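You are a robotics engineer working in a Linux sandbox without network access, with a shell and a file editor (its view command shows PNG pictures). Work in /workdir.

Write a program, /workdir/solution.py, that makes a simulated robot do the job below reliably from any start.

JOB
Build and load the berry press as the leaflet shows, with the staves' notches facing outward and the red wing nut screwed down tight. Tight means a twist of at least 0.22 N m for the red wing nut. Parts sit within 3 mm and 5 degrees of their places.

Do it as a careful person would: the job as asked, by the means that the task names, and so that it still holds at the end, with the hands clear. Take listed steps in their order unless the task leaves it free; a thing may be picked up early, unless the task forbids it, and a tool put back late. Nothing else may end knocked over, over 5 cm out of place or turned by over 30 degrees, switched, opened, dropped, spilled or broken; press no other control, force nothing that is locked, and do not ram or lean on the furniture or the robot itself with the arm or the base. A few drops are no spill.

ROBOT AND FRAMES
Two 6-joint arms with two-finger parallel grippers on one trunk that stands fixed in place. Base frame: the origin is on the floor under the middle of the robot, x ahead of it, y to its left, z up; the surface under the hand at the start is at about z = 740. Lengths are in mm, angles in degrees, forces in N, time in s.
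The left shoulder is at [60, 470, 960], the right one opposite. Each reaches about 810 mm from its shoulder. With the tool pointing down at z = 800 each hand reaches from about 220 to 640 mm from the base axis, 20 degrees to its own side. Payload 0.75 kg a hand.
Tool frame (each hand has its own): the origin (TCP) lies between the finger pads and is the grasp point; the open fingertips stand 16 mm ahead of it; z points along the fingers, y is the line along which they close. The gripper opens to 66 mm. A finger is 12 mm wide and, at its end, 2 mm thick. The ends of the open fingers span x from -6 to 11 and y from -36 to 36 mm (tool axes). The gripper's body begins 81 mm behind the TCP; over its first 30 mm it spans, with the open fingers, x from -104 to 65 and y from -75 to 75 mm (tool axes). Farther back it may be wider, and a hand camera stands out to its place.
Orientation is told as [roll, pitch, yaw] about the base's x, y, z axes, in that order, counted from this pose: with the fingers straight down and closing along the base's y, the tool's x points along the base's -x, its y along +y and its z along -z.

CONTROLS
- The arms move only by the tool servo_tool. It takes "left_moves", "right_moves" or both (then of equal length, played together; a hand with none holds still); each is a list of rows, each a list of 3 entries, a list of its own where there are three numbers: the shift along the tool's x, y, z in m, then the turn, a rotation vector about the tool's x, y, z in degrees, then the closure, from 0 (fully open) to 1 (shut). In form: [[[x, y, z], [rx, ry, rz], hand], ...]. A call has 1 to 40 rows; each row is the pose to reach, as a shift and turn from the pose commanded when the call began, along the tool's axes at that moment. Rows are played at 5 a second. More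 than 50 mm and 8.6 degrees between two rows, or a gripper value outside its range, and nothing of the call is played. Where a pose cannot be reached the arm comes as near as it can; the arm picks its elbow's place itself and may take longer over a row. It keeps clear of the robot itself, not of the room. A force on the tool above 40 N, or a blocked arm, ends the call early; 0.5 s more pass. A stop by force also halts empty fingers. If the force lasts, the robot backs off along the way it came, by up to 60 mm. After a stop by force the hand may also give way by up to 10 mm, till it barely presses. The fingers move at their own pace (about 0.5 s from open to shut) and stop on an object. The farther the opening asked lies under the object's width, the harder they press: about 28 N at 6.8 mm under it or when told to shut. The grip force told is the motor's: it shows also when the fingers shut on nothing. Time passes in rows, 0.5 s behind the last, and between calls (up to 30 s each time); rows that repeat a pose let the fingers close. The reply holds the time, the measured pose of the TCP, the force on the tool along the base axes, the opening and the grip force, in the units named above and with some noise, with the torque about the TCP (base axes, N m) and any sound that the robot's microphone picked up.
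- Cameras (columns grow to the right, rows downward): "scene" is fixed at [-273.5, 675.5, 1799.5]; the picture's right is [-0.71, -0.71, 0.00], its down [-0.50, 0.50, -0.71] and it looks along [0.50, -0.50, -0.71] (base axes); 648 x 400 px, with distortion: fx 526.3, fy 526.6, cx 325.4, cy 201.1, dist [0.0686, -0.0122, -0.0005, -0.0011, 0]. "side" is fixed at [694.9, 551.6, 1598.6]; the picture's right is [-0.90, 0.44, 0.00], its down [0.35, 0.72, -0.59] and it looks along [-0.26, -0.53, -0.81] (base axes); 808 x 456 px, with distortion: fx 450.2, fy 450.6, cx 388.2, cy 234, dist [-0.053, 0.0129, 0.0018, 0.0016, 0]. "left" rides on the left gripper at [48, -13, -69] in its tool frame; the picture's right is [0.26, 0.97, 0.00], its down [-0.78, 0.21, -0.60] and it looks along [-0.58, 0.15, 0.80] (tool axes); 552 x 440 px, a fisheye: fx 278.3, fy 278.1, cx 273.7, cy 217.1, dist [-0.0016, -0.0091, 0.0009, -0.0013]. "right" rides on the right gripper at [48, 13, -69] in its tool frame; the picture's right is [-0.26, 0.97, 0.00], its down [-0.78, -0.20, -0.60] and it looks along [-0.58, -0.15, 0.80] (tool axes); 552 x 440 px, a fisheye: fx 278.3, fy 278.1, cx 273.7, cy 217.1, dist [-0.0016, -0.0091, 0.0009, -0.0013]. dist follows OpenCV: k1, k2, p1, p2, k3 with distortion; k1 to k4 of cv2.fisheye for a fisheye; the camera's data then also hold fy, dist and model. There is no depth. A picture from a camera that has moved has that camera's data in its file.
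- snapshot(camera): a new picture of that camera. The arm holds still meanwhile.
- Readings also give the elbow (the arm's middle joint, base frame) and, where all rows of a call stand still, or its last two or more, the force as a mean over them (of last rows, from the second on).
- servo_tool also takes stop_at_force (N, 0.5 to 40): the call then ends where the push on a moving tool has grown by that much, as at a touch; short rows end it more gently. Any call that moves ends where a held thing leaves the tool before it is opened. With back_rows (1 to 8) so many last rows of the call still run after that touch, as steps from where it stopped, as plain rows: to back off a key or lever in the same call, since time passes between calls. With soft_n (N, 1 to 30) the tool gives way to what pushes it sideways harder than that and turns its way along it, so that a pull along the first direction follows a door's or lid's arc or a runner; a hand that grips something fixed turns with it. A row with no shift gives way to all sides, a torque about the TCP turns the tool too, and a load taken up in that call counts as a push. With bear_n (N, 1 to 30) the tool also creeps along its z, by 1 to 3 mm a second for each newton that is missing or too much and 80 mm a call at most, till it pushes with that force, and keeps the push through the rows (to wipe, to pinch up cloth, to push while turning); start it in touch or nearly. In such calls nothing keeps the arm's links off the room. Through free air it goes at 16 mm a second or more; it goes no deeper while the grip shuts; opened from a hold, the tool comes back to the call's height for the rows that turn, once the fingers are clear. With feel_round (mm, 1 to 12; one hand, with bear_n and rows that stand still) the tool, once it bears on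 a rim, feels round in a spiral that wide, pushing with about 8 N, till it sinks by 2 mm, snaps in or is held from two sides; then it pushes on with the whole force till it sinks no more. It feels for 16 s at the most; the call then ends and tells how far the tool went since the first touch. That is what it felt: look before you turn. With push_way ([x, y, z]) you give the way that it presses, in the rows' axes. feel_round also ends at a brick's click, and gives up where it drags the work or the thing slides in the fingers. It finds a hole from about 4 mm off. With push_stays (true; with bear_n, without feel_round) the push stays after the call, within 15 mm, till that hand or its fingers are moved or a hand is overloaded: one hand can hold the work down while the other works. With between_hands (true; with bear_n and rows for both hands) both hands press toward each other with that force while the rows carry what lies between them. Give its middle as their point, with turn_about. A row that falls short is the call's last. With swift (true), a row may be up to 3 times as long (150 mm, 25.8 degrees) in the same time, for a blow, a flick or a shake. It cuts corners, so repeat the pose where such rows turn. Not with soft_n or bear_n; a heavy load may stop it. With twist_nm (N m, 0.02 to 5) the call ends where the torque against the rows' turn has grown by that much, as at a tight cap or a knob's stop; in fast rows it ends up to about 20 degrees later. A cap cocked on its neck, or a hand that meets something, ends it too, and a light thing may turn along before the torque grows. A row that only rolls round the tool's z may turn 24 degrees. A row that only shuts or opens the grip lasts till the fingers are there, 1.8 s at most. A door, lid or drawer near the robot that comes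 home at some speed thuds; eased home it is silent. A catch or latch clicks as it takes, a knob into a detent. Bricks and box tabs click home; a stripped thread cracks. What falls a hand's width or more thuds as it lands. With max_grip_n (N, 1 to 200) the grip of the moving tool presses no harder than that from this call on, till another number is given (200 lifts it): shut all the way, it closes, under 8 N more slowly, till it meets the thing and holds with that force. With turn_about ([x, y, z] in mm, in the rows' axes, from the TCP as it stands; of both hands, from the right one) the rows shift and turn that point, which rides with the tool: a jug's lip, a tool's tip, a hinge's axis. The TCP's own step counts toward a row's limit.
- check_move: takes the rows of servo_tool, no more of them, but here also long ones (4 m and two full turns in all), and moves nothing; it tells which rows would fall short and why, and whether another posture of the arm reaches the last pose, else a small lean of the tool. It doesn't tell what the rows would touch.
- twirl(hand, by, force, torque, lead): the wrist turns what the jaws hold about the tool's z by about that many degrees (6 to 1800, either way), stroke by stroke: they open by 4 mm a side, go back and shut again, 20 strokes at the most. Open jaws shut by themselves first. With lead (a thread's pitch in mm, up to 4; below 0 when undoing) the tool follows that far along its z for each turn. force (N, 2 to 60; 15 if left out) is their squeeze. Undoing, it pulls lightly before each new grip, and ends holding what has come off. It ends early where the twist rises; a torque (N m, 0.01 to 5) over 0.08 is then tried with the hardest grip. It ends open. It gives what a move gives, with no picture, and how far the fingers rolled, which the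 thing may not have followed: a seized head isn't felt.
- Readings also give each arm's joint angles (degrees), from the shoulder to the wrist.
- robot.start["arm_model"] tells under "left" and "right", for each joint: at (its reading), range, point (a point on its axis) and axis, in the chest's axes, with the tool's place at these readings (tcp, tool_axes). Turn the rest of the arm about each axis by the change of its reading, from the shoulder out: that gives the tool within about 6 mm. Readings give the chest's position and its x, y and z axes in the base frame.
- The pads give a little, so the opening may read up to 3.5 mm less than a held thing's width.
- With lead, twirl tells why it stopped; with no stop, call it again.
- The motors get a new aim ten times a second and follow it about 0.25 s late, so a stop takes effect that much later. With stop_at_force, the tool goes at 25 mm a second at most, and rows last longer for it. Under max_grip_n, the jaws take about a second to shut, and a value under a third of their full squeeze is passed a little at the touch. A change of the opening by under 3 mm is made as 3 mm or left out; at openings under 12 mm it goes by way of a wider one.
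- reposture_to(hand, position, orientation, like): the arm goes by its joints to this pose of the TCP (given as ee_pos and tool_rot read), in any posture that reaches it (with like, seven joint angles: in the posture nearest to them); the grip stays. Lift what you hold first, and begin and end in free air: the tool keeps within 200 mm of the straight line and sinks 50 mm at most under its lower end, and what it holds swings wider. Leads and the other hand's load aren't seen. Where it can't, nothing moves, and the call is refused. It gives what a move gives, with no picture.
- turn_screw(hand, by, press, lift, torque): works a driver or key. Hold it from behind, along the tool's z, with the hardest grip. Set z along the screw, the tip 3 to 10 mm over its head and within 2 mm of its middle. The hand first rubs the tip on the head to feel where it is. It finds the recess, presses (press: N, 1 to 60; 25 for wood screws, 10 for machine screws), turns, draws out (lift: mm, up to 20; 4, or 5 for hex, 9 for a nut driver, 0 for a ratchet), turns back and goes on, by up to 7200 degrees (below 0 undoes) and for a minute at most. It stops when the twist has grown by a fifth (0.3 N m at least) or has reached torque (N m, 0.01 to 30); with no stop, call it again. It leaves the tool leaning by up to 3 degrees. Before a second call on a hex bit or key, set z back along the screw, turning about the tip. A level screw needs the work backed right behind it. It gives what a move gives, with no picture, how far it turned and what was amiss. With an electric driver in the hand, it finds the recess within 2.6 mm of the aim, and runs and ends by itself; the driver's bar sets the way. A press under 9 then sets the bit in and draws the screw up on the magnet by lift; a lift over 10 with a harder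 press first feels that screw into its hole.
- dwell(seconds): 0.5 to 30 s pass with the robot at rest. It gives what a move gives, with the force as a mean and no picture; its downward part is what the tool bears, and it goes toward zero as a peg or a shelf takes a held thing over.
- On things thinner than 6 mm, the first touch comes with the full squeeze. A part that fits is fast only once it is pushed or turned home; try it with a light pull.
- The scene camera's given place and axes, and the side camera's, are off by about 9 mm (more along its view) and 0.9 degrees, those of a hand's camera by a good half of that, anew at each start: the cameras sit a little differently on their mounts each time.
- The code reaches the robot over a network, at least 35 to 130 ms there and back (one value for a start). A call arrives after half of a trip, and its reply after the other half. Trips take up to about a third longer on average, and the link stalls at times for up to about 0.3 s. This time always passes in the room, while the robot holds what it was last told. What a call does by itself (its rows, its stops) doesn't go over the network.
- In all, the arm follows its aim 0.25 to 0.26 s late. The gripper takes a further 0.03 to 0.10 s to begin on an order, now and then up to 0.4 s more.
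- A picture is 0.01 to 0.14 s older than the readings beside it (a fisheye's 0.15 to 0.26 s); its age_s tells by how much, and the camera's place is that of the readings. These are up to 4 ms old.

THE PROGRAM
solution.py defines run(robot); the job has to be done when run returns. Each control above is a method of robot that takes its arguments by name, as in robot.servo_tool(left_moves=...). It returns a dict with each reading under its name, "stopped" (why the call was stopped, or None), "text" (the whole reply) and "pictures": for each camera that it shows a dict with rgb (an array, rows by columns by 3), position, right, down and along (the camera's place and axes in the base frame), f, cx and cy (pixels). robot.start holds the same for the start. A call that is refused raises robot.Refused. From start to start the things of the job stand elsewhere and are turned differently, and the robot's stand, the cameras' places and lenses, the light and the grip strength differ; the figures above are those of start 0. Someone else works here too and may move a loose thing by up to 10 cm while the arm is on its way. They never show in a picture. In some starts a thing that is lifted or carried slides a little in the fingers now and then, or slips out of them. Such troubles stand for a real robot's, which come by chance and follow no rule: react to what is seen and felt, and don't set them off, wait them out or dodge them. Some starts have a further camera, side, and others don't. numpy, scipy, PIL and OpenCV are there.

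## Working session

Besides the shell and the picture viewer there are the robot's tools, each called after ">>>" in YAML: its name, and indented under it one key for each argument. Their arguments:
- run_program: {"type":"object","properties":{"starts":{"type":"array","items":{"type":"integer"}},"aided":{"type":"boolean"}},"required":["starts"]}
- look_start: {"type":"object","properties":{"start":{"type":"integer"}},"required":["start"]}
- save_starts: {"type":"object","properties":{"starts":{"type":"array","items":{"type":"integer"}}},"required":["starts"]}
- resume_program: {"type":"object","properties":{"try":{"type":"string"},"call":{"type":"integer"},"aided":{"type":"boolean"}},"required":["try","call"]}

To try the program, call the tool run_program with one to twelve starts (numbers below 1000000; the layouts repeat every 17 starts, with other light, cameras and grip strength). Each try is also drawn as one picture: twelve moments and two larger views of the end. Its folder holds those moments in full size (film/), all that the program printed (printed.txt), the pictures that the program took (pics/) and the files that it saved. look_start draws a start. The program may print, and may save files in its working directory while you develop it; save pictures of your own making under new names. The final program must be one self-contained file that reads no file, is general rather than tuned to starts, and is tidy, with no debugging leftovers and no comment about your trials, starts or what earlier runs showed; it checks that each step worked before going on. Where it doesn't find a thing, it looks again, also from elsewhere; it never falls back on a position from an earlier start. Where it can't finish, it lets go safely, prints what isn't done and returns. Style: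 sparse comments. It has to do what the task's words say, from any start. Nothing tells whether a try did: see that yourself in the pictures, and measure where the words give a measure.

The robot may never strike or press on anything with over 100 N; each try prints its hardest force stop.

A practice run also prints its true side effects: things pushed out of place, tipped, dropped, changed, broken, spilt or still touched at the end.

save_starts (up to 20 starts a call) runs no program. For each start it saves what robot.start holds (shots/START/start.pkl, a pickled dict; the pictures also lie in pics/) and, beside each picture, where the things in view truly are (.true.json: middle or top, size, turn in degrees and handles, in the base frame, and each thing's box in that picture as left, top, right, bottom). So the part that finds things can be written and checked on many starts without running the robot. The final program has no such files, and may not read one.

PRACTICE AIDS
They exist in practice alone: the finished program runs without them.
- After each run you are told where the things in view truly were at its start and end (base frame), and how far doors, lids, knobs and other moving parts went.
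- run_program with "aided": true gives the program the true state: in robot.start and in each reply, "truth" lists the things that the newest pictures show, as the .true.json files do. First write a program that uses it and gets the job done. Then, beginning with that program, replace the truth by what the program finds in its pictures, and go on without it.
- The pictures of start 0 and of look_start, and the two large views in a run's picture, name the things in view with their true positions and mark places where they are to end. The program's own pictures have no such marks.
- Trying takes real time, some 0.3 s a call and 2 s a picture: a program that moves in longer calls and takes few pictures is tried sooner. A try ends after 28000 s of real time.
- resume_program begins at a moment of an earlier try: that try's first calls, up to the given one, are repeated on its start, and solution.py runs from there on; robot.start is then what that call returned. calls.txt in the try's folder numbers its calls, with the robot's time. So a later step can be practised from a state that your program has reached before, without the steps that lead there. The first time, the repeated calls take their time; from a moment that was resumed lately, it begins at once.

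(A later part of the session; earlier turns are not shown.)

```bash
cd /workdir; cat src/70_job.py src/50_bench.py
```

```text
# ---------------------------------------------------------------- the job

TURNING = Grasp((0, 0, 15), 0, 0, 33.2, 16, pad=(0, 0, 8))
PITCH, SEATED, TWIST = 2.3, 181.2, 0.35
ROLL, RISE = 168.0, 26.0


class Builder(Handler):
    def draw_base(self):
        for _ in range(8):
            side, shift, hindrances = self.better_place()
            log('base at', offset(self.base), 'awkward', self.awkwardness(self.base[:3, 3]), 'shift', side, shift)  #D
            if shift is None:
                return
            if hindrances:
                self.carry(self.clearing(hindrances[0], shift), hindrances[0].kind)
                continue
            arm, T = self.arms[side], self.rim_grasp(side, shift)
            self.travel(arm, T @ pose(z=-60))
            if not self.check_base(arm):
                self.find_base()
                continue
            arm.open(15)
            arm.move(T @ pose(z=-24))
            arm.settle(T @ pose(z=-20), within=1)
            arm.move(T, CREEP)
            arm.close(200)
            log('rim', change(T, arm.tool))  #D
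            self.drag(arm, shift)
            arm.open(13)
            arm.sag = SAG
            arm.move(arm.tool @ pose(z=-70))
            arm.open()
            if not self.place_base(arm):
                self.find_base()

    def drag(self, arm, shift):
        """Draws the base by its rim, keeping the fingers from climbing out."""
        start, moved = arm.tool, np.zeros(3)
        aim = shifted(start, -10 * EZ)
        for _ in range(20):
            if norm(shift - moved) < 5 or arm.width < 2:
                break
            last, aim = aim, shifted(aim, (shift - moved) * min(1, 20 / norm(shift - moved)))
            arm.sag = SAG
            try:
                arm.follow(arm.line(aim, last), (3, 2), rest=0)
                aim = shifted(aim, np.clip(0.5 * (arm.force[2] - 1), -5, 5) * EZ)
            except Slipped:
                aim = shifted(start, change(start, arm.tool)[:3] * [1, 1, 0] - 8 * EZ)
            moved = change(start, arm.tool)[:3] * [1, 1, 0]
            log('drag', change(start, arm.tool), change(arm.tool, aim)[:3], arm.width, arm.force)  #D
        arm.sag = SAG
        arm.follow([joints(arm.side, shifted(start, moved))], CREEP)
        self.base = shifted(self.base, moved)

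    def carry(self, move, kind):
        if not move:
            raise Unfinished('no way was found to move the ' + kind.name)
        thing, arm, grasp, T, goal, seat = move
        log('move', arm.side, GRASPS[kind].index(grasp), 'lean %.0f' % lean_of(T @ grasp.T @ DOWN), T[:3, 3], goal[:3, 3], bool(seat))  #D
        rise = NUDGE if seat and seat.pause and thing.seat is seat else clearance(thing.seat)
        for attempt in range(8):
            try:
                if not arm.held and (attempt or not self.pick(thing, arm, grasp, T, rise)):
                    return
                if self.put(arm, goal, seat) if attempt < 5 else self.set_aside(arm):
                    return
            except Slipped:
                self.recover(arm)
            thing.failures[arm.side, grasp] += 1
        raise Unfinished('the ' + kind.name + ' could not be put down')

    def fill(self, seats):
        """Fills seats of one kind, the farthest first, and sets again what sits badly."""
        kind, resets = seats[0].kind, Counter()
        seats = sorted(seats, key=lambda s: -norm((self.base @ s.at)[:3, 3] - SHOULDER['left']))
        for _ in range(14 + 3 * len(seats)):
            done = [t.seat for t in self.of(kind) if t.seat and (not t.amiss or resets[t.seat] > 2)]
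            seat = next((s for s in seats if s not in done), None)
            if seat is None:
                return
            there = [t for t in self.of(kind) if t.seat is seat]
            resets[seat] += len(there)
            self.carry(self.plan(there or [t for t in self.of(kind) if t.seat not in seats[:seats.index(seat)]], seat), kind)
        raise Unfinished('the ' + kind.name + ' would not go into its place')

    def hub(self, arm, nut):
        """The tool's pose on the nut that leaves the wrist the longest stroke."""
        poses = [pose(*self.base[:2, 3], nut.T[2, 3], yaw_of(nut.T) + a) @ TURNING.T for a in (0, 180)]
        return min(poses, key=lambda T: (joints(arm.side, T)[5] - arm.offset[5] + ROLL) % 360)

    def sight_nut(self, arm, nut):
        """Measures how high the nut stands on the spindle and how it is turned."""
        pic, fits = arm.picture(), []
        for spin in (0, 60, -60):
            body = Body(NUT.parts, pose(*self.base[:2, 3], nut.T[2, 3], yaw_of(nut.T) + spin), (0.5, 0.5, 4, 1, 1, 20))
            swing(arm.view(pic), body, [[0], [0], span(6, 2), [0], [0], span(32, 4)])
            nut.T, expected = body.T, nut.T
            view, bodies = self.look(arm, {nut: (0.5, 0.5, 3, 1, 1, 6)}, True, 12, arm.view(pic))
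            fits.append((bodies[nut].score, view, bodies[nut].T))
            nut.T = expected
            log('nut %.2f' % bodies[nut].score, offset(inv(self.base) @ bodies[nut].T), body.d[[2, 5]], bodies[nut].d[[2, 5]])  #D
            if bodies[nut].score > 0.45:
                break
        _, view, nut.T = max(fits, key=lambda f: f[0])
        arm.adopt(view)

    def stroke(self, arm, nut):
        """Turns the nut on as far as the wrist goes; True if the twist has risen to the mark."""
        arm.roll(joints(arm.side, self.hub(arm, nut))[5] - (arm.q + arm.offset)[5], 23)
        self.sight_nut(arm, nut)
        goal = self.hub(arm, nut)
        spin = joints(arm.side, goal)[5] - (arm.q + arm.offset)[5]
        if abs(spin) > 5:
            arm.roll(spin, 23)
        arm.settle(goal @ pose(z=-RISE), within=1)
        arm.move(goal, GENTLE)
        arm.settle(goal, within=1)
        arm.close(200)
        start, tight = arm.q[5], False
        try:
            if abs(arm.width - TURNING.width) < 4:
                arm.roll(ROLL - start, 3 if nut.T[2, 3] < TABLE + SEATED + 4 else 12, twist_nm=TWIST)
        except Slipped as why:
            tight = 'torque' in str(why)
        log('stroke', arm.q[5] - start, arm.width, change(goal, arm.tool)[:3], arm.force, arm.reply[arm.side + '_wrist_torque'], tight)  #D
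        nut.T = shifted(nut.T @ pose(yaw=start - arm.q[5]), PITCH * (start - arm.q[5]) / 360 * EZ)
        if not arm.synced:
            arm.sync()
        arm.ease()
        arm.open(TURNING.opening)
        arm.move(shifted(arm.tool, RISE * EZ), (10, 3), rest=0)
        return tight

    def screw(self):
        nut, = self.of(NUT)
        arm = min(self.arms.values(), key=lambda arm: norm((self.base[:3, 3] - SHOULDER[arm.side])[:2]))
        arm.open(TURNING.opening)
        self.travel(arm, lean_to_reach(arm.side, self.hub(arm, nut) @ pose(z=-RISE), np.zeros(3)))
        stops = 0
        for _ in range(30):
            try:
                stops = (stops + 1) * (self.stroke(arm, nut) and nut.T[2, 3] < TABLE + SEATED + 4)
                if stops == 2:
                    self.sight_nut(arm, nut)  #D
                    return
            except Slipped:
                self.recover(arm)
        raise Unfinished('the wing nut would not come tight')

    def persist(self, step, *arguments):
        """Takes a step up again after a move of it was cut short."""
        for attempt in range(4):
            try:
                if attempt and self.busy:
                    self.recover(self.busy)
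                    if self.busy.held and not self.set_aside(self.busy):
                        continue
                return step(*arguments)
            except Slipped as reason:
                why = reason
        raise Unfinished('the arm was stopped: %s' % why)

    def build(self):
        for step in (self.survey, self.draw_base):
            if step.__name__ in self.__dict__.setdefault('passed', []): continue  #D
            self.persist(step)
            self.passed.append(step.__name__); mark(self, step.__name__)  #D
        for seats in SEATS.values():
            self.persist(self.fill, seats)
            mark(self, seats[0].kind.name)  #D
        self.persist(self.screw)

    def leave(self):
        """Lets go of what is held and takes the hands away."""
        arm = self.busy
        for _ in range(3 if arm else 0):
            try:
                if arm.held:
                    arm.move(shifted(arm.tool, self.relief(arm.held).drop(apply(arm.tool @ arm.grip, arm.held.kind.shape.skin(4))) * -EZ), CREEP)
                    self.release(arm, arm.width + 8)
                return self.park(arm)
            except Slipped:
                arm.sync()
                arm.open(arm.width + 8)


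def run(robot):
    builder = Builder(robot)
    builder = revive(builder)  #D
    try:
        builder.build()
    except Unfinished as reason:
        print('Not finished:', reason)
    builder.leave()


# ---------------------------------------------------------------- the bench

class Seat:
    """A place on the press: its pose on the base and the depth to which it holds a part.

    The part comes from `aside` to the `mouth`, is steadied again at the height `pause` unless the seat guides it,
    and slides home by itself from the height `fall`.
    """

    def __init__(self, kind, at, depth, aside=(0, 0), mouth=(0, 0), pause=None, fall=0.0):
        self.kind, self.at, self.depth = kind, at, depth
        self.aside, self.mouth, self.pause, self.fall = pose(*aside), pose(*mouth), pause, fall

    def error(self, T):
        """How far a part at this pose on the base is from its place, along and about the seat's axes."""
        T = inv(self.at) @ T
        spin = wrap(yaw_of(T), self.kind.period) * (self.kind not in (PLATE, NUT))
        return np.r_[apply(T, self.kind.middle) - self.kind.middle, lean_of(T), spin]

    def rejects(self, T):
        d = self.error(T)
        return bool(d[2] > 4 or (abs(d[4]) > 3.3 and self.kind is not STAVE) or (self.pause and norm(d[:2]) > 2.2))


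LOAD, THREAD = FLOOR + 62, 195.0
SEATS = {
    BAG: [Seat(BAG, pose(yaw=a) @ pose(y=29.5, z=FLOOR), 17.5, (0, 12), pause=5) for a in (0, 180)],
    STAVE: [Seat(STAVE, pose(yaw=a) @ pose(y=62.7, z=FLOOR), 17.5, (0, 8)) for a in range(0, 360, 36)],
    HOOP: [Seat(HOOP, pose(z=FLOOR + 77.6), 18, fall=7)],
    BOARD: [Seat(BOARD, pose(yaw=a) @ pose(y=27.5, z=LOAD), 33, (0, 12), (0, -1.2), 17) for a in (0, 180)],
    BLOCK: [Seat(BLOCK, pose(yaw=a) @ pose(x=24, z=LOAD + 13.7), 27, (10, 0), (2, 0), 5) for a in (0, 180)],
    PLATE: [Seat(PLATE, pose(z=LOAD + 49.7), SPINDLE_TOP - LOAD - 49.7)],
    NUT: [Seat(NUT, pose(z=THREAD), SPINDLE_TOP - THREAD, fall=3)],
}
SWEEPS = ([(-5, 250, -5), (25, 250, -5), (55, 270, -5), (55, 470, 8), (25, 470, 8), (-5, 470, 8)],
          [(-20, 380, 0), (10, 360, 0), (40, 360, 0), (70, 400, 0), (40, 520, 15), (10, 520, 15), (10, 210, -15), (40, 210, -15)])
ARM_DOUBT = (4, 4, 3, 0.6, 0.6, 0.6)
PLAY = {BAG: (2.5, 1, 2.5, 1.5, 4, 5), HOOP: (2.5, 0.7, 2.5, 4, 5, 2.5)}


class Unfinished(Exception):
    pass


class Bench:
    """What is known of the table, and the ways to look at it and to move over it."""

    def __init__(self, robot):
        self.arms = {side: Arm(robot, side) for side in SHOULDER}
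        self.base = self.front = self.busy = None
        self.things, self.fixtures, self.walls = [], [], np.zeros((0, 3))

    def of(self, kind):
        return [thing for thing in self.things if thing.kind is kind]

    def relief(self, *without):
        press = apply(self.base, np.vstack([BASE.skin(1.5), SPINDLE.skin(1.5), SPOUT.skin(1.5)]))
        loose = [thing.points() for thing in self.things + self.fixtures if thing not in without]
        return Relief(np.vstack([press, self.walls + 330 * EZ] + loose))

    @staticmethod
    def outlook(side, angle, radius, tilt, z=1030):
        angle *= -np.sign(SHOULDER[side][1])
        return pose(*(SHOULDER[side] + polar(angle, radius))[:2], z, angle) @ turn(EY * -tilt) @ DOWN

    def cloud(self, arm):
        """Points of the hand and its load in the tool's frame, and the lowest of them."""
        if arm.held:
            shape = arm.held.kind.shape
            return np.vstack([hand_cloud(arm.side, round(arm.width)), apply(arm.grip, shape.skin(4))]), arm.grip[:3, 3]
        return hand_cloud(arm.side, round(arm.width)), np.array([4.0, 0, 16])

    def travel(self, arm, goal):
        if self.busy not in (None, arm):
            self.park(self.busy)
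        self.busy = arm
        if not arm.synced:
            arm.sync()
        path = route(arm.side, arm.tool, goal, *self.cloud(arm), self.relief(arm.held), 780 if arm.held else 825)
        arm.sag = SAG
        arm.follow(path, CARRY if arm.held else FAST)
        drift, arm.offset = arm.offset - arm.bias, arm.bias
        log('arrived', change(goal, forward(arm.side, arm.q + arm.offset + drift)))  #D

    def park(self, arm):
        self.busy = None
        goal = self.outlook(arm.side, -10, 260, 0, 1060)
        if self.base is None:
            arm.follow([joints(arm.side, goal)], FAST, 0)
        else:
            self.travel(arm, goal)
        self.busy = None

    def sweep(self, arm, outlooks):
        shots = []
        for place in outlooks:
            goal = self.outlook(arm.side, *place)
            if self.base is None:
                arm.follow([joints(arm.side, goal)], FAST)
            else:
                self.travel(arm, goal)
            shots.append((arm.picture(), arm.q))
        self.park(arm)
        return shots

    def survey(self):
        """Looks the table over, tunes cameras and arms on the base, and notes where the parts are."""
        for arm in self.arms.values():
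            arm.sync()
            self.park(arm)
        shots = {arm: [] for arm in self.arms.values()}
        for outlooks in SWEEPS:
            for arm in shots:
                shots[arm] += self.sweep(arm, outlooks)
                arm.tune_camera(shots[arm])
            base, offsets = calibrate([arm.view(*shot) for arm in shots for shot in shots[arm]])
            if base is None:
                continue
            self.base, self.things, self.fixtures = base, [], []
            for arm in shots:
                arm.offset = arm.bias = offsets[arm.side]
            views = [arm.view(*shot) for arm in shots for shot in shots[arm]]
            self.front, self.walls = floor_plan(views)
            log('base', offset(base), offsets, 'front', self.front)  #D
            if min([self.gather(views, kind) for kind in (HOOP, STAVE, BAG, NUT, PLATE, BLOCK, BOARD)]) > 0.3:
                break
        if self.base is None:
            raise Unfinished('the press base was not found')

    def overlooks(self, p):
        """Arms and tool poses from which a point of the table and its surroundings can be seen."""
        side = min(SHOULDER, key=lambda side: norm(p - SHOULDER[side]))
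        reach, inward = (p - SHOULDER[side])[:2], -np.sign(SHOULDER[side][1])
        for aslant, short in ((0, 70), (14, 150), (-14, 150), (0, 0)):
            radius = np.clip(norm(reach) - short, 210, 470)
            tilt = np.clip((norm(reach) - short - radius) / 6, -15, 20)
            yield self.arms[side], self.outlook(side, np.clip(inward * heading(reach) + aslant, -30, 70), radius, tilt)

    def find(self, thing):
        """Looks for a part that isn't where it was thought to be: first near that place, then all over the table."""
        kind, p, views = thing.kind, thing.T[:3, 3], []
        log('LOST', kind.name, p)  #D
        self.things.remove(thing)
        ghost = Thing(kind, thing.T)
        tours = [[place] for place in self.overlooks(p)]
        tours += [[(arm, self.outlook(side, *place)) for place in sweep] for sweep in SWEEPS for side, arm in self.arms.items()]
        for tour in tours:
            self.fixtures.append(ghost)
            for arm, goal in tour:
                self.travel(arm, goal)
                views.append(arm.view())
            self.fixtures.remove(ghost)
            if self.gather(views[-len(tour):], kind):
                return
        raise Unfinished('the ' + kind.name + ' was not found again')

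    def check_base(self, arm):
        view, bodies = self.look(arm, press=True, reach=20)
        arm.adopt(view)
        return bodies['press'].score > 0.5

    def place_base(self, arm):
        """Measures where the base has been shifted to, and takes along what is seated on it; False if it isn't seen."""
        view, steady = arm.view(), (1, 1, 3, 0.5, 0.5, 0.3)
        found = sight_base(view, steady, yaw_of(self.base))
        body = Body(PRESS, found[1] if found else self.base, (8, 8, 0, 0, 0, 3))
        fit(view, [body], steady, 10 if found else 24)
        log('place base %.2f' % body.score, bool(found), change(self.base, body.T))  #D
        show(view, {'press': body})  #D
        if body.score < 0.55:
            return False
        for thing in self.things:
            thing.T = body.T @ inv(self.base) @ thing.T if thing.seat else thing.T
        self.base = body.T
        arm.adopt(view)
        return True

    def find_base(self):
        for arm, goal in self.overlooks(self.base[:3, 3]):
            self.travel(arm, goal)
            if self.place_base(arm):
                return
        raise Unfinished('the press base was not found again')

    def vacant(self, kind, T):
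        """Whether a part could lie there, going by the others."""
        p = apply(T, kind.middle)
        near = [t for t in self.things if np.linalg.norm((t.points() - p)[:, :2], axis=1).min() < 8]
        return not near and norm((p - self.base[:3, 3])[:2]) > 80 and p[0] > self.front - 50

    def gather(self, views, kind):
        """Adds the missing parts of a kind that the views show; returns the least merit among them."""
        merits = [1.0]
        for group, fixture in ((STAVE_ROWS, RACK), (BAG_PAIR, TRAY)):
            if group.shape is kind.shape and not self.of(kind):
                best = max((body for view in views for body in spot(view, group)), key=lambda b: b.merit, default=None)
                if best and best.merit > 0.2:
                    facing = best.T @ pose(yaw=180 * (best.T[0, 1] > 0))
                    self.things += [Thing(kind, facing @ at) for _, at in group.parts]
                    self.fixtures.append(Thing(fixture, best.T))
                    merits.append(best.merit)
                    log('group', group.name, offset(best.T), best.merit)  #D
        if len(self.of(kind)) < len(SEATS[kind]):
            for body in sorted((body for view in views for body in spot(view, kind)), key=lambda b: -b.merit):
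                if len(self.of(kind)) < len(SEATS[kind]) and body.merit > 0.2 and self.vacant(kind, body.T):
                    self.things.append(Thing(kind, body.T))
                    merits.append(body.merit)
                    log('found', kind.name, offset(body.T), body.merit)  #D
        return min(merits) * (len(self.of(kind)) == len(SEATS[kind]))

    @staticmethod
    def feel_grip(arm, view):
        """Measures how the part sits in the fingers."""
        play = PLAY.get(arm.held.kind, (2.5, 0.7, 2.5, 1.5, 5, 2.5))
        droop, twist = (span(2 * s, 2) if s > 3 else [0] for s in play[3::2])
        body = Body(arm.held.kind.parts, arm.grip, play, held=True, pivot=arm.grasp.pads)
        swing(view, body, [span(6, 2), [0], span(6, 2), droop, span(12, 1.5), twist])
        fit(view, [body], reach=6)
        log('grip %.2f' % body.score, body.d)  #D
        arm.grip = body.T
        return Body(body.parts, body.T, held=True)

    def look(self, arm, doubts=None, press=False, reach=14, view=None):
        """Fits the held part, the press and the doubted things to a picture; returns the view and the bodies."""
        view, doubts = view or arm.view(), doubts or {}
        view.masks['oak'] = view.mask('tan' if press or arm.held else 'glossy oak')
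        view.masks['berry'] = view.mask('pale berry')
        bodies = {'press': Body(PRESS, self.base, seen=press)}
        for thing in self.things:
            if thing is arm.held:
                bodies[thing] = self.feel_grip(arm, view)
            elif norm(thing.T[:3, 3] - view.camera[:3, 3]) < 330 or thing in doubts:
                middle = pose(*apply(thing.T, thing.kind.middle), yaw_of(thing.T))
                bodies[thing] = Body(thing.kind.parts, thing.T, doubts.get(thing, 0), pivot=middle, seen=thing in doubts)
        fit(view, list(bodies.values()), ARM_DOUBT, reach)
        show(view, bodies)  #D
        return view, bodies
```

```bash
cd /workdir; cat src/40_arm.py src/45_plan.py src/55_planner.py
```

```text
# ---------------------------------------------------------------- arms

OPEN = 66.0
SAG = np.array([0, 1.05, 0.55, 0, 0, 0])
FRICTION = np.array([0.12, 0.75, 0.4, 0.15, 0.15, 0.15])
MOUNTS = {'left': motion(np.array([47.7, -12.55, -69.1, -31.169, -23.951, 72.437])),
          'right': motion(np.array([47.4, 12.55, -69.85, -25.687, -33.353, 100.797]))}
FAST, CARRY, SLOW, CREEP = (46, 8.2), (28, 7), (12, 4), (4, 2)


class Slipped(Exception):
    """A move was cut short, or a part left the fingers."""


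class Arm:
    """One arm. Poses are true ones: the joints' offsets, sag and friction are allowed for here."""

    def __init__(self, robot, side):
        self.robot, self.side = robot, side
        self.mount, self.white = MOUNTS[side], np.zeros(3)
        self.offset = self.bias = self.way = np.zeros(6)
        self.sag, self.closure, self.command, self.synced = SAG, 0.0, None, False
        self.held = self.grasp = self.grip = self.girth = None
        self.note(robot.start)
        self.command = self.q

    def note(self, reply):
        T = np.eye(4)
        T[:3, :3] = Rotation.from_euler('xyz', reply[self.side + '_tool_rot'], degrees=True).as_matrix()
        T[:3, 3] = reply[self.side + '_ee_pos']
        self.reply, self.q = reply, joints(self.side, T @ DOWN)
        self.width, self.squeeze = reply[self.side + '_gripper_width'], reply[self.side + '_grasp_force']
        self.force = np.array(reply[self.side + '_force'])

    @property
    def tool(self):
        return forward(self.side, self.q + self.offset)

    def sync(self):
        """Makes the commanded pose a known one."""
        T = forward(self.side, self.q - SAG) @ DOWN
        try:
            self.note(self.robot.reposture_to(hand=self.side, position=T[:3, 3].tolist(),
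                                              orientation=Rotation.from_matrix(T[:3, :3]).as_euler('xyz', degrees=True).tolist()))
        except self.robot.Refused:
            return
        self.command, self.synced = joints(self.side, T @ DOWN), True

    def play(self, rows, command, **options):
        self.note(self.robot.servo_tool(**{self.side + '_moves': rows}, **options))
        self.command = command
        if self.reply['stopped']:
            log('STOPPED', self.reply['stopped'])  #D
            why, self.command, self.synced = self.reply['stopped'], self.q - SAG / 2, False
            self.sag, self.way = SAG, np.zeros(6)
            raise Slipped(why)
        if 'out of reach' in self.reply['text']:
            log('SHORT', [l[:170] for l in self.reply['text'].split('\n') if 'out of reach' in l])  #D
            short = gap(forward(self.side, command + SAG), forward(self.side, self.q))[0]
            self.command, self.sag, self.way = self.q - SAG / 2, SAG, np.zeros(6)
            self.sync()
            if short > 14:
                raise Slipped('out of reach')

    def send(self, commands, **options):
        """Plays joint commands as rows, in as few calls as may be."""
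        while commands:
            poses = [forward(self.side, q) for q in [self.command] + commands[:40]]
            n = (np.cumsum([gap(a, b)[1] for a, b in zip(poses, poses[1:])]) < 176).sum()
            steps = [offset(inv(poses[0]) @ T) for T in poses[1:n + 1]]
            self.play([[(d[:3] / 1000).tolist(), d[3:].tolist(), self.closure] for d in steps], commands[n - 1], **options)
            commands = commands[n:]

    def roll(self, angle, pace, **options):
        calls = int(abs(angle) / min(39 * pace, 190)) + 1
        rows = [[[0, 0, 0], [0, 0, float(a)], self.closure] for a in np.linspace(0, angle / calls, int(abs(angle) / calls / pace) + 2)[1:]]
        for _ in range(calls):
            self.play(rows, self.command + [0, 0, 0, 0, 0, angle / calls], **options)

    def rows(self, path, pace):
        """Commands, a row apart, along a path of true joint angles; friction is led by its width."""
        q, line = self.q, [self.command]
        for goal in np.asarray(path) - self.offset:
            self.way = np.where(np.abs(goal - q) > 0.04, np.sign(goal - q), self.way)
            q = np.where(np.abs(goal - q) > 0.04, goal, q)
            end = q - self.sag + FRICTION * self.way
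            line.extend(np.linspace(line[-1], end, int(np.abs(end - line[-1]).max() / 3) + 2)[1:])
        poses = [forward(self.side, q) for q in line]
        length = np.cumsum([0] + [max(np.divide(gap(a, b), pace)) + 1e-6 for a, b in zip(poses, poses[1:])])
        marks = np.linspace(0, length[-1], int(length[-1]) + 2)[1:]
        return list(np.transpose([np.interp(marks, length, column) for column in np.transpose(line)]))

    def follow(self, path, pace=SLOW, rest=2, **options):
        rows = self.rows(path, pace)
        self.send(rows + rows[-1:] * rest, **options)
        sag = np.clip(self.q - self.command + FRICTION * self.way, SAG - 0.6, SAG + 0.6)
        self.sag = self.sag + (sag - self.sag) * [0.5, 1, 1, 0.3, 0.3, 0.3]

    def line(self, goal, start=None):
        """Joint angles along a straight move of the tool."""
        start = self.tool if start is None else start
        d = change(start, goal)
        steps = np.linspace(0, 1, int(norm(d[:3]) / 12) + 2)[1:]
        return [joints(self.side, shifted(pose(*start[:3, 3]) @ turn(d[3:] * s) @ pose(*-start[:3, 3]) @ start, d[:3] * s))
                for s in steps]

    def move(self, goal, pace=SLOW, **options):
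        self.follow(self.line(goal), pace, **options)

    def miss(self, goal, point):
        return np.r_[apply(goal, point) - apply(self.tool, point), change(self.tool, goal)[3:]]

    def settle(self, goal, point=np.zeros(3), within=0.5):
        """Brings a point that rides with the tool to its place; the wrist, with least friction, does the last bit."""
        for _ in range(3):
            d = self.miss(goal, point)
            if norm(d[:2]) < 3.5 and abs(d[2]) < 2 and norm(d[3:5]) < 1.2:
                break
            self.move(goal)
        for _ in range(4):
            d = self.miss(goal, point)
            if norm(d[:2]) < within and abs(d[5]) < 0.8:
                break
            J = jacobian(self.side, self.q + self.offset)
            J[:3] += np.cross(np.radians(J[3:].T), self.tool[:3, :3] @ point).T
            weight = np.array([3, 3, 0.2, 0.3, 0.3, 1])
            dq = np.linalg.lstsq(J[:, 3:] * weight[:, None], d * weight, rcond=None)[0]
            self.way = self.way * [0, 0, 0, 1, 1, 1]
            self.follow([self.q + self.offset + np.r_[0, 0, 0, np.clip(dq, -2, 2)]], rest=1)
        log('settled', self.miss(goal, point))  #D

    def ease(self):
        """Takes the strain off the joints, where the hand is."""
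        self.sag, self.way = SAG, np.zeros(6)
        self.send(self.rows([self.q + self.offset], SLOW))

    def open(self, width=OPEN):
        self.held, self.closure = None, 1 - min(width, OPEN) / OPEN
        for _ in range(3):
            try:
                return self.send([self.command] * 3, max_grip_n=200)
            except Slipped:
                self.sync()

    def close(self, force):
        self.closure = 1.0
        self.send([self.command] * 3, max_grip_n=force)

    def picture(self):
        return self.robot.snapshot(camera=self.side)['pictures'][self.side]

    def view(self, pic=None, q=None, width=None):
        q = self.q if q is None else q
        view = View(pic or self.picture(), forward(self.side, q + self.offset), self.mount, self.white,
                    fingers(width or self.width, held=True, seen=0))
        view.side, view.q = self.side, q
        return view

    def adopt(self, view):
        """Takes the tool pose that a fit has found."""
        self.offset = joints(self.side, view.tool) - view.q

    def tune_camera(self, shots):
        """The table's colour, and the camera's place as the open fingers show it."""
        grid = np.mgrid[60:500:6, 20:200:6].reshape(2, -1).T
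        samples = []
        for pic, q in shots:
            view = self.view(pic, q)
            P = view.on_level(grid, TABLE)
            u, v = grid[view.lens.inside(grid) & (P[:, 0] > 300) & (P[:, 0] < 620) & (np.abs(P[:, 1]) < 560)].T
            samples.append(np.log(pic['rgb'][v, u] + 10.0))
        self.white = np.median(np.vstack(samples), 0)
        mean = dict(shots[0][0], rgb=np.mean([pic['rgb'] for pic, _ in shots], 0))
        fits = []
        for depth in (0, -6, 6):
            view, pair = View(mean, np.eye(4), MOUNTS[self.side] @ pose(z=depth), self.white), fingers(self.width)
            fit(view, pair, (4, 4, 4, 0.35, 0.35, 0.35), reach=36)
            fits.append((min(finger.score for finger in pair), view.camera))
        self.mount = max(fits, key=lambda f: f[0])[1]
        log(self.side, 'mount', change(MOUNTS[self.side], self.mount), [round(f[0], 2) for f in fits])  #D


# ---------------------------------------------------------------- planning

class Grasp:
    """The tool's pose on a part, with the fingertip pads at a point of it."""

    def __init__(self, point, yaw, tilt, width, slack=12.0, cost=0.0, pad=(4, 0, 8), aside=(0, 0, 0)):
        self.pads = pose(*pad) @ DOWN @ turn(EY * -tilt)
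        self.T = pose(*point, yaw) @ inv(self.pads)
        self.entry = pose(*aside) @ self.T
        self.width, self.opening, self.cost = width, min(width + slack, OPEN), cost


TILTS = (0, 12, -12, 24, -24, 35, -35, 45, -45)
GRASPS = {
    STAVE: [Grasp((0, -2.7, 87.5), yaw, tilt, 8.6, 5.5, aside=(0, -1, 0)) for yaw in (0, 180) for tilt in TILTS]
    + [Grasp((0, y, z), yaw, tilt, 29, 7, 1.0) for y, z in ((-2, 88), (0, 83)) for yaw in (90, 270) for tilt in TILTS],
    BAG: [Grasp((x, -0.5, z), yaw, tilt, 36.5 - x * x / 200, 8, (x / 14) ** 2 + (z - 44) / 10)
          for x in (0, 19, -19, 24, -24) for z in (44, 50) for yaw in (0, 180) for tilt in TILTS],
    HOOP: [Grasp(polar(a, r, 11.5), a + yaw, tilt, width, 8, cost) for yaw in (90, 270) for tilt in TILTS[:5]
           for a, r, width, cost in [(0, 79.2, 24.5, 0)] + [(a, 70, 6, 1) for a in (36, 72, 108, 144)]],
    BOARD: [Grasp((0, 1.5, 31), yaw, tilt, 15, 9) for yaw in range(0, 360, 30) for tilt in TILTS],
    BLOCK: [Grasp((0, 0, 26), 0, tilt, 56) for tilt in TILTS]
    + [Grasp((0, y, 26), 90, tilt, 24, 9, abs(y) / 20) for y in (0, 14, -14) for tilt in TILTS],
    PLATE: [Grasp((0, 0, 16), 0, tilt, 31.6, 16) for tilt in TILTS],
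    NUT: [Grasp((0, 0, 15), 0, tilt, 33.2, 16) for tilt in TILTS]
    + [Grasp((0, 0, 16), yaw, tilt, 33.2, 16, 1.0) for yaw in (30, -30) for tilt in TILTS[:7]],
}
BACK = 45.0


class Thing:
    def __init__(self, kind, T):
        self.kind, self.T, self.seat, self.amiss = kind, T, None, False
        self.failures = Counter()

    def points(self):
        return apply(self.T, self.kind.shape.skin(1.5))


class Relief:
    """The heights of all that stands on the table, widened by several margins."""

    CELL, CORNER, SIZE = 1.5, np.array([60.0, -900.0]), (600, 1200)
    MARGINS = (1.5, 3, 4.5, 7.5, 12, 18)

    def __init__(self, points):
        heights = np.full(self.SIZE, TABLE - 20, np.float32)
        np.maximum.at(heights, self.cells(points), points[:, 2])
        discs = [cv2.getStructuringElement(cv2.MORPH_ELLIPSE, (int(2 * m / self.CELL) + 1,) * 2) for m in self.MARGINS]
        self.levels = [cv2.dilate(heights, disc) + m / 2 for m, disc in zip(self.MARGINS, discs)]

    def cells(self, P):
        return tuple(np.clip((P[:, :2] - self.CORNER) / self.CELL, 0, np.subtract(self.SIZE, 1)).astype(int).T)

    def drop(self, P):
        """How far the points can sink before they meet something."""
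        return (P[:, 2] - np.maximum(self.levels[0][self.cells(P)], TABLE)).min()

    def room(self, P):
        """The widest margin that all the points keep."""
        cells, room = self.cells(P), 0.0
        for margin, level in zip(self.MARGINS, self.levels):
            if (P[:, 2] <= level[cells]).any():
                break
            room = margin
        return room


def forearm(side, q):
    """Points along the underside of the forearm."""
    T = pose(*SHOULDER[side], q[0]) @ turn(EY * q[1]) @ pose(*UPPER) @ turn(EY * q[2])
    return apply(T, [(20, y, z) for y in (-20, 0, 20) for z in range(100, 320, 20)]) - 15 * EZ


def reachable(side, T):
    w = wrist(side, T)
    if norm(w) > REACH or norm(w[:2]) < 170 or w[0] < 70:
        return False
    q = joints(side, T)
    return abs(q[3]) < 80 and 15 < q[4] < 120 and abs(q[5]) < 166


def leeway(side, T):
    """How far the hand keeps from the platform that the arms stand on."""
    return (apply(T, hand_cloud(side, OPEN)[::4])[:, ::2] - PLATFORM).max(1).min()


def lean_to_reach(side, T, point):
    """The pose, tipped toward the shoulder about a point of the tool as far as the arm's length needs."""
    pivot, axis = pose(*apply(T, point)), unit(np.cross(wrist(side, T), EZ))
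    for angle in np.arange(0, 40, 0.5):
        leaned = pivot @ turn(axis * angle) @ inv(pivot) @ T
        if norm(wrist(side, leaned)) <= REACH:
            break
    return leaned


def rate(side, T, opening, relief, rise):
    """What it costs to have the fingers open at a pose, come there from behind and rise from there; inf if it can't be."""
    lean = lean_of(T @ DOWN)
    if lean > 50 or norm(wrist(side, shifted(T, rise * EZ))) > REACH or not reachable(side, T):
        return np.inf
    P, q = apply(T, hand_cloud(side, opening)), joints(side, T)
    if P[:, 2].min() < TABLE + 2 or P[:len(HANDS[side].skin(7)), 2].min() < TABLE + 12 or relief.room(forearm(side, q)) < 18:
        return np.inf
    room, free = relief.room(P), min(leeway(side, T), leeway(side, T @ pose(z=-BACK)))
    for back in (15, 30, BACK) if room and lean > 1 else ():
        room = min(room, relief.room(P - back * T[:3, 2]))
    if not room or free < 0:
        return np.inf
    strain = max(0, norm(wrist(side, T)) - 570) / 20 + (q[5] / 200) ** 2 + max(0, 30 - q[4]) / 10
    return 9 / room + (lean / 30) ** 2 + strain + max(0, 20 - free) / 4


def station(side, kind, T, grasp, relief, rise, period=None):
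    """The best way to hold a part at a pose, among those that its symmetry allows: cost and the part's pose."""
    poses = [T @ pose(yaw=a) for a in range(0, 360, period or kind.period)]
    return min(((rate(side, P @ grasp.T, grasp.opening, relief, rise), P) for P in poses), key=lambda option: option[0])


def skewed(side, kind, T, grasp, relief, rise):
    """The best way to take a loose block askew, so that the closing fingers turn it square."""
    poses = [(abs(a) / 8, T @ pose(yaw=a + b)) for a in (15, -15, 28, -28) for b in (0, 180)]
    return min(((extra + rate(side, P @ grasp.T, OPEN, relief, rise), P) for extra, P in poses), key=lambda option: option[0])


def route(side, start, goal, cloud, point, relief, lowest):
    """Joint angles from one tool pose up, over all that is in the way and down to another."""
    def raised(T, level):
        for _ in range(3):
            T = lean_to_reach(side, shifted(T, EZ * max(0, level - apply(T, cloud)[:, 2].min())), point)
        return T

    def column(T, level):
        low = apply(T, cloud)[:, 2].min()
        return [T] + [raised(T, z) for z in np.arange(level, low, -12)[::-1]]

    def free(T):
        return leeway(side, T) > 10 and relief.room(np.vstack([apply(T, cloud), forearm(side, joints(side, T))])) >= 12

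    def drawn_in(T):
        w = wrist(side, T) * [1, 1, 0]
        return shifted(T, unit(w) * min(0, 340 - norm(w)))

    for stops in ([start, goal], [start, drawn_in(start), drawn_in(goal), goal]):
        Q = [joints(side, T) for T in stops]
        Q = np.vstack([np.linspace(a, b, int(np.abs((b - a) * [3, 3, 3, 1, 1, 0.5]).max() / 6) + 2) for a, b in zip(Q, Q[1:])])
        line = [forward(side, q) for q in Q]
        levels = np.array([next((z for z in range(lowest, 1010, 22) if free(raised(T, z))), 1010) for T in line])
        if levels.max() < 1010:
            break
        log('NO FREE ROUTE', len(stops))  #D
    levels = maximum_filter1d(levels, 7)
    levels = np.minimum(np.maximum.accumulate(levels), np.maximum.accumulate(levels[::-1])[::-1])
    over = [raised(T, z) for T, z in zip(line, levels)]
    return [joints(side, T) for T in column(start, levels[0]) + over + column(goal, levels[-1])[::-1]]


# ---------------------------------------------------------------- choosing moves

def clearance(seat):
    """How far a part has to rise to be free."""
    return seat.depth + 5 if seat else 20


class Planner(Bench):
    @staticmethod
    def holds(kind, T, relief, rise, how=station):
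        """Cost and pose for each arm and grasp that can hold a part there."""
        found = {(side, grasp): how(side, kind, T, grasp, relief, rise) for side in SHOULDER for grasp in GRASPS[kind]}
        return {key: value for key, value in found.items() if value[0] < np.inf}

    def takes(self, thing):
        """The ways to take a part from where it is."""
        relief = self.relief(thing)
        found = self.holds(thing.kind, thing.T, relief, clearance(thing.seat))
        if thing.kind is BLOCK and not thing.seat and min([cost for cost, _ in found.values()], default=np.inf) > 4:
            askew = self.holds(BLOCK, thing.T, relief, clearance(None), skewed)
            found = {key: value for key, value in askew.items() if key[1].width < 30} | found
        return found

    def spots(self, kind, relief, order):
        """Free poses on the table, in the order of a cost of their places."""
        places = [np.array([x, y, TABLE]) for x in np.arange(max(self.front + kind.radius - 10, 245), 640, 20) for y in range(-600, 601, 20)]
        cloud = kind.shape.skin(4) * [1, 1, 0]
        for p in sorted(places, key=order)[:500]:
            for yaw in range(0, kind.period, 45):
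                if relief.room(apply(pose(*p, yaw), cloud)) >= 12:
                    yield pose(*p, yaw)

    def halts(self, thing, seat, relief):
        """Where a part may be put down to be taken up anew: the pose, and the seat if it is one."""
        for other in SEATS[thing.kind]:
            if other is not seat and all(t.seat is not other for t in self.things):
                yield self.base @ other.at, other
        for T in self.spots(thing.kind, relief, lambda p: max(norm((p - s)[:2]) for s in SHOULDER.values())):
            yield T, None

    def plan(self, things, seat):
        """The next move toward filling a seat: thing, arm, grasp, the thing's pose, its goal and the seat there."""
        kind, picks, options = seat.kind, {thing: self.takes(thing) for thing in things}, []
        if kind is STAVE:
            awkward = [t for t in things if picks[t] and min(cost + key[1].cost * 9 for key, (cost, _) in picks[t].items()) > 9]
            things = [t for t in things if t.seat] or awkward or things
        relief = self.relief(*things[:len(things) == 1], *[t for t in things if t.seat is seat])
        if kind is HOOP:
            relief = self.relief(*things, *self.of(STAVE))
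        ends = self.holds(kind, self.base @ seat.at, relief, clearance(seat), partial(station, period=15) if kind is NUT else station)

        def pair(thing, places, then, there):
            for key in picks[thing].keys() & places.keys():
                cost = picks[thing][key][0] + places[key][0] + key[1].cost + then + 2 * thing.failures[key]
                options.append((cost, thing, self.arms[key[0]], key[1], picks[thing][key][1], places[key][1], there))
        for thing in things:
            pair(thing, ends, 0, seat)
        if ends and min([o[0] for o in options], default=99) > 11:
            thing = min(things, key=lambda t: min([cost for cost, _ in picks[t].values()], default=np.inf))
            first, last = (sorted(d, key=lambda key: d[key][0] + key[1].cost)[:14] for d in (picks[thing], ends))
            relief, enough = self.relief(thing), len(options) + 100
            for T, there in self.halts(thing, seat, relief) if first else ():
                rise = clearance(there)
                onward = min(station(side, kind, T, grasp, relief, rise)[0] + ends[side, grasp][0] + grasp.cost for side, grasp in last)
                if onward < np.inf:
                    places = {key: station(key[0], kind, T, key[1], relief, rise) for key in (picks[thing] if there else first)}
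                    extra = (7 if there.pause else 3) if there else 20 if kind is STAVE else 3
                    pair(thing, {key: place for key, place in places.items() if place[0] < np.inf}, onward + extra, there)
                if len(options) > enough:
                    break
        best = min(options, key=lambda o: o[0], default=[np.inf])
        log('plan', kind.name, SEATS[kind].index(seat), 'cost %.1f' % best[0], len(ends), [len(p) for p in picks.values()])  #D
        return best[1:] if best[0] < np.inf else None

    @staticmethod
    def awkwardness(p):
        """About how many extra moves the job takes with the base at this point."""
        left, right = (norm((p - SHOULDER[side])[:2]) for side in ('left', 'right'))
        ring = np.array([p + polar(a, 62) for a in range(0, 360, 18)])
        far = [np.linalg.norm((ring - SHOULDER[side])[:, :2], axis=1) > 564 for side in ('left', 'right')]
        if min(left, right) > 530 or (far[0] & far[1]).any():
            return 100 + min(left, right) / 100
        return far[0].sum() * 0.6 + np.clip((right - 570) / 16, 0, 7)

    def better_place(self):
        """A pull on the base that pays, if any: the arm, the shift, and the parts that lie in the way."""
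        here = self.base[:3, 3]
        movable = [t for t in self.things if t.kind not in (STAVE, BAG)]
        fixed = np.vstack([t.points()[::5] for t in self.things + self.fixtures if t not in movable] + [self.walls])
        trees = [cKDTree(P[:, :2]) for P in [fixed] + [t.points()[::5] for t in movable]]
        feet = np.vstack([BASE.skin(4), SPOUT.skin(4)]) @ self.base[:3, :3].T
        feet = feet[np.linalg.norm(feet[:, :2], axis=1) > 100][::4, :2]

        def room(p):
            return np.array([min(tree.query(feet + p[:2])[0].min(), tree.query(p[:2])[0] - 98) for tree in trees])
        needed, best = np.minimum(room(here) - 1, 12), (self.awkwardness(here), None, None, [])
        for side, aslant, length in product(SHOULDER, span(24, 6), range(20, 200, 10)):
            shift = polar(heading(SHOULDER[side] - here) + aslant, length)
            goal = here + shift
            cost = max(self.awkwardness(goal + polar(a, 7)) for a in (-45, 45)) + 1 + length / 120 + (aslant / 14) ** 2
            if cost >= best[0] or goal[0] < min(self.front + 100, here[0]) or room(goal)[0] < 18:
                continue
            blocked = (room(goal) < 18) | (np.array([room(p) for p in np.linspace(here, goal, 10)]) < needed).any(0)
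            cost += 2.5 * blocked.sum()
            if not blocked[0] and cost < best[0] and self.rim_grasp(side, shift) is not None:
                best = cost, side, shift, [t for t, b in zip(movable, blocked[1:]) if b]
        return best[1:]

    def clearing(self, thing, shift):
        """A move that takes a part out of the way of the base."""
        kind, relief = thing.kind, self.relief(thing)
        picks = self.takes(thing)
        first = sorted(picks, key=lambda key: picks[key][0] + key[1].cost)[:10]
        track = np.linspace(self.base[:3, 3], self.base[:3, 3] + shift, 10)
        home = SHOULDER[min(SHOULDER, key=lambda side: norm(thing.T[:3, 3] - SHOULDER[side]))]

        def order(p):
            close = np.linalg.norm(track - p, axis=1).min() < 145 + kind.radius
            return norm(p - thing.T[:3, 3]) + 3 * max(0, abs(norm((p - home)[:2]) - 430) - 110) + 1e4 * close
        for T in self.spots(kind, relief, order):
            for side, grasp in first:
                cost, goal = station(side, kind, T, grasp, relief, clearance(None))
                if cost < 3.5:
                    return thing, self.arms[side], grasp, picks[side, grasp][1], goal, None
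        return None

    def rim_grasp(self, side, shift):
        """A tool pose on the base's rim from which an arm can draw it that way."""
        poses = [pose(*self.base[:3, 3], heading(shift)) @ Grasp((94.2, 0, 59.5), yaw, 0, 5).T for yaw in (90, 270)]
        return next((T for T in poses if reachable(side, T) and reachable(side, shifted(T, 1.3 * shift))), None)
```

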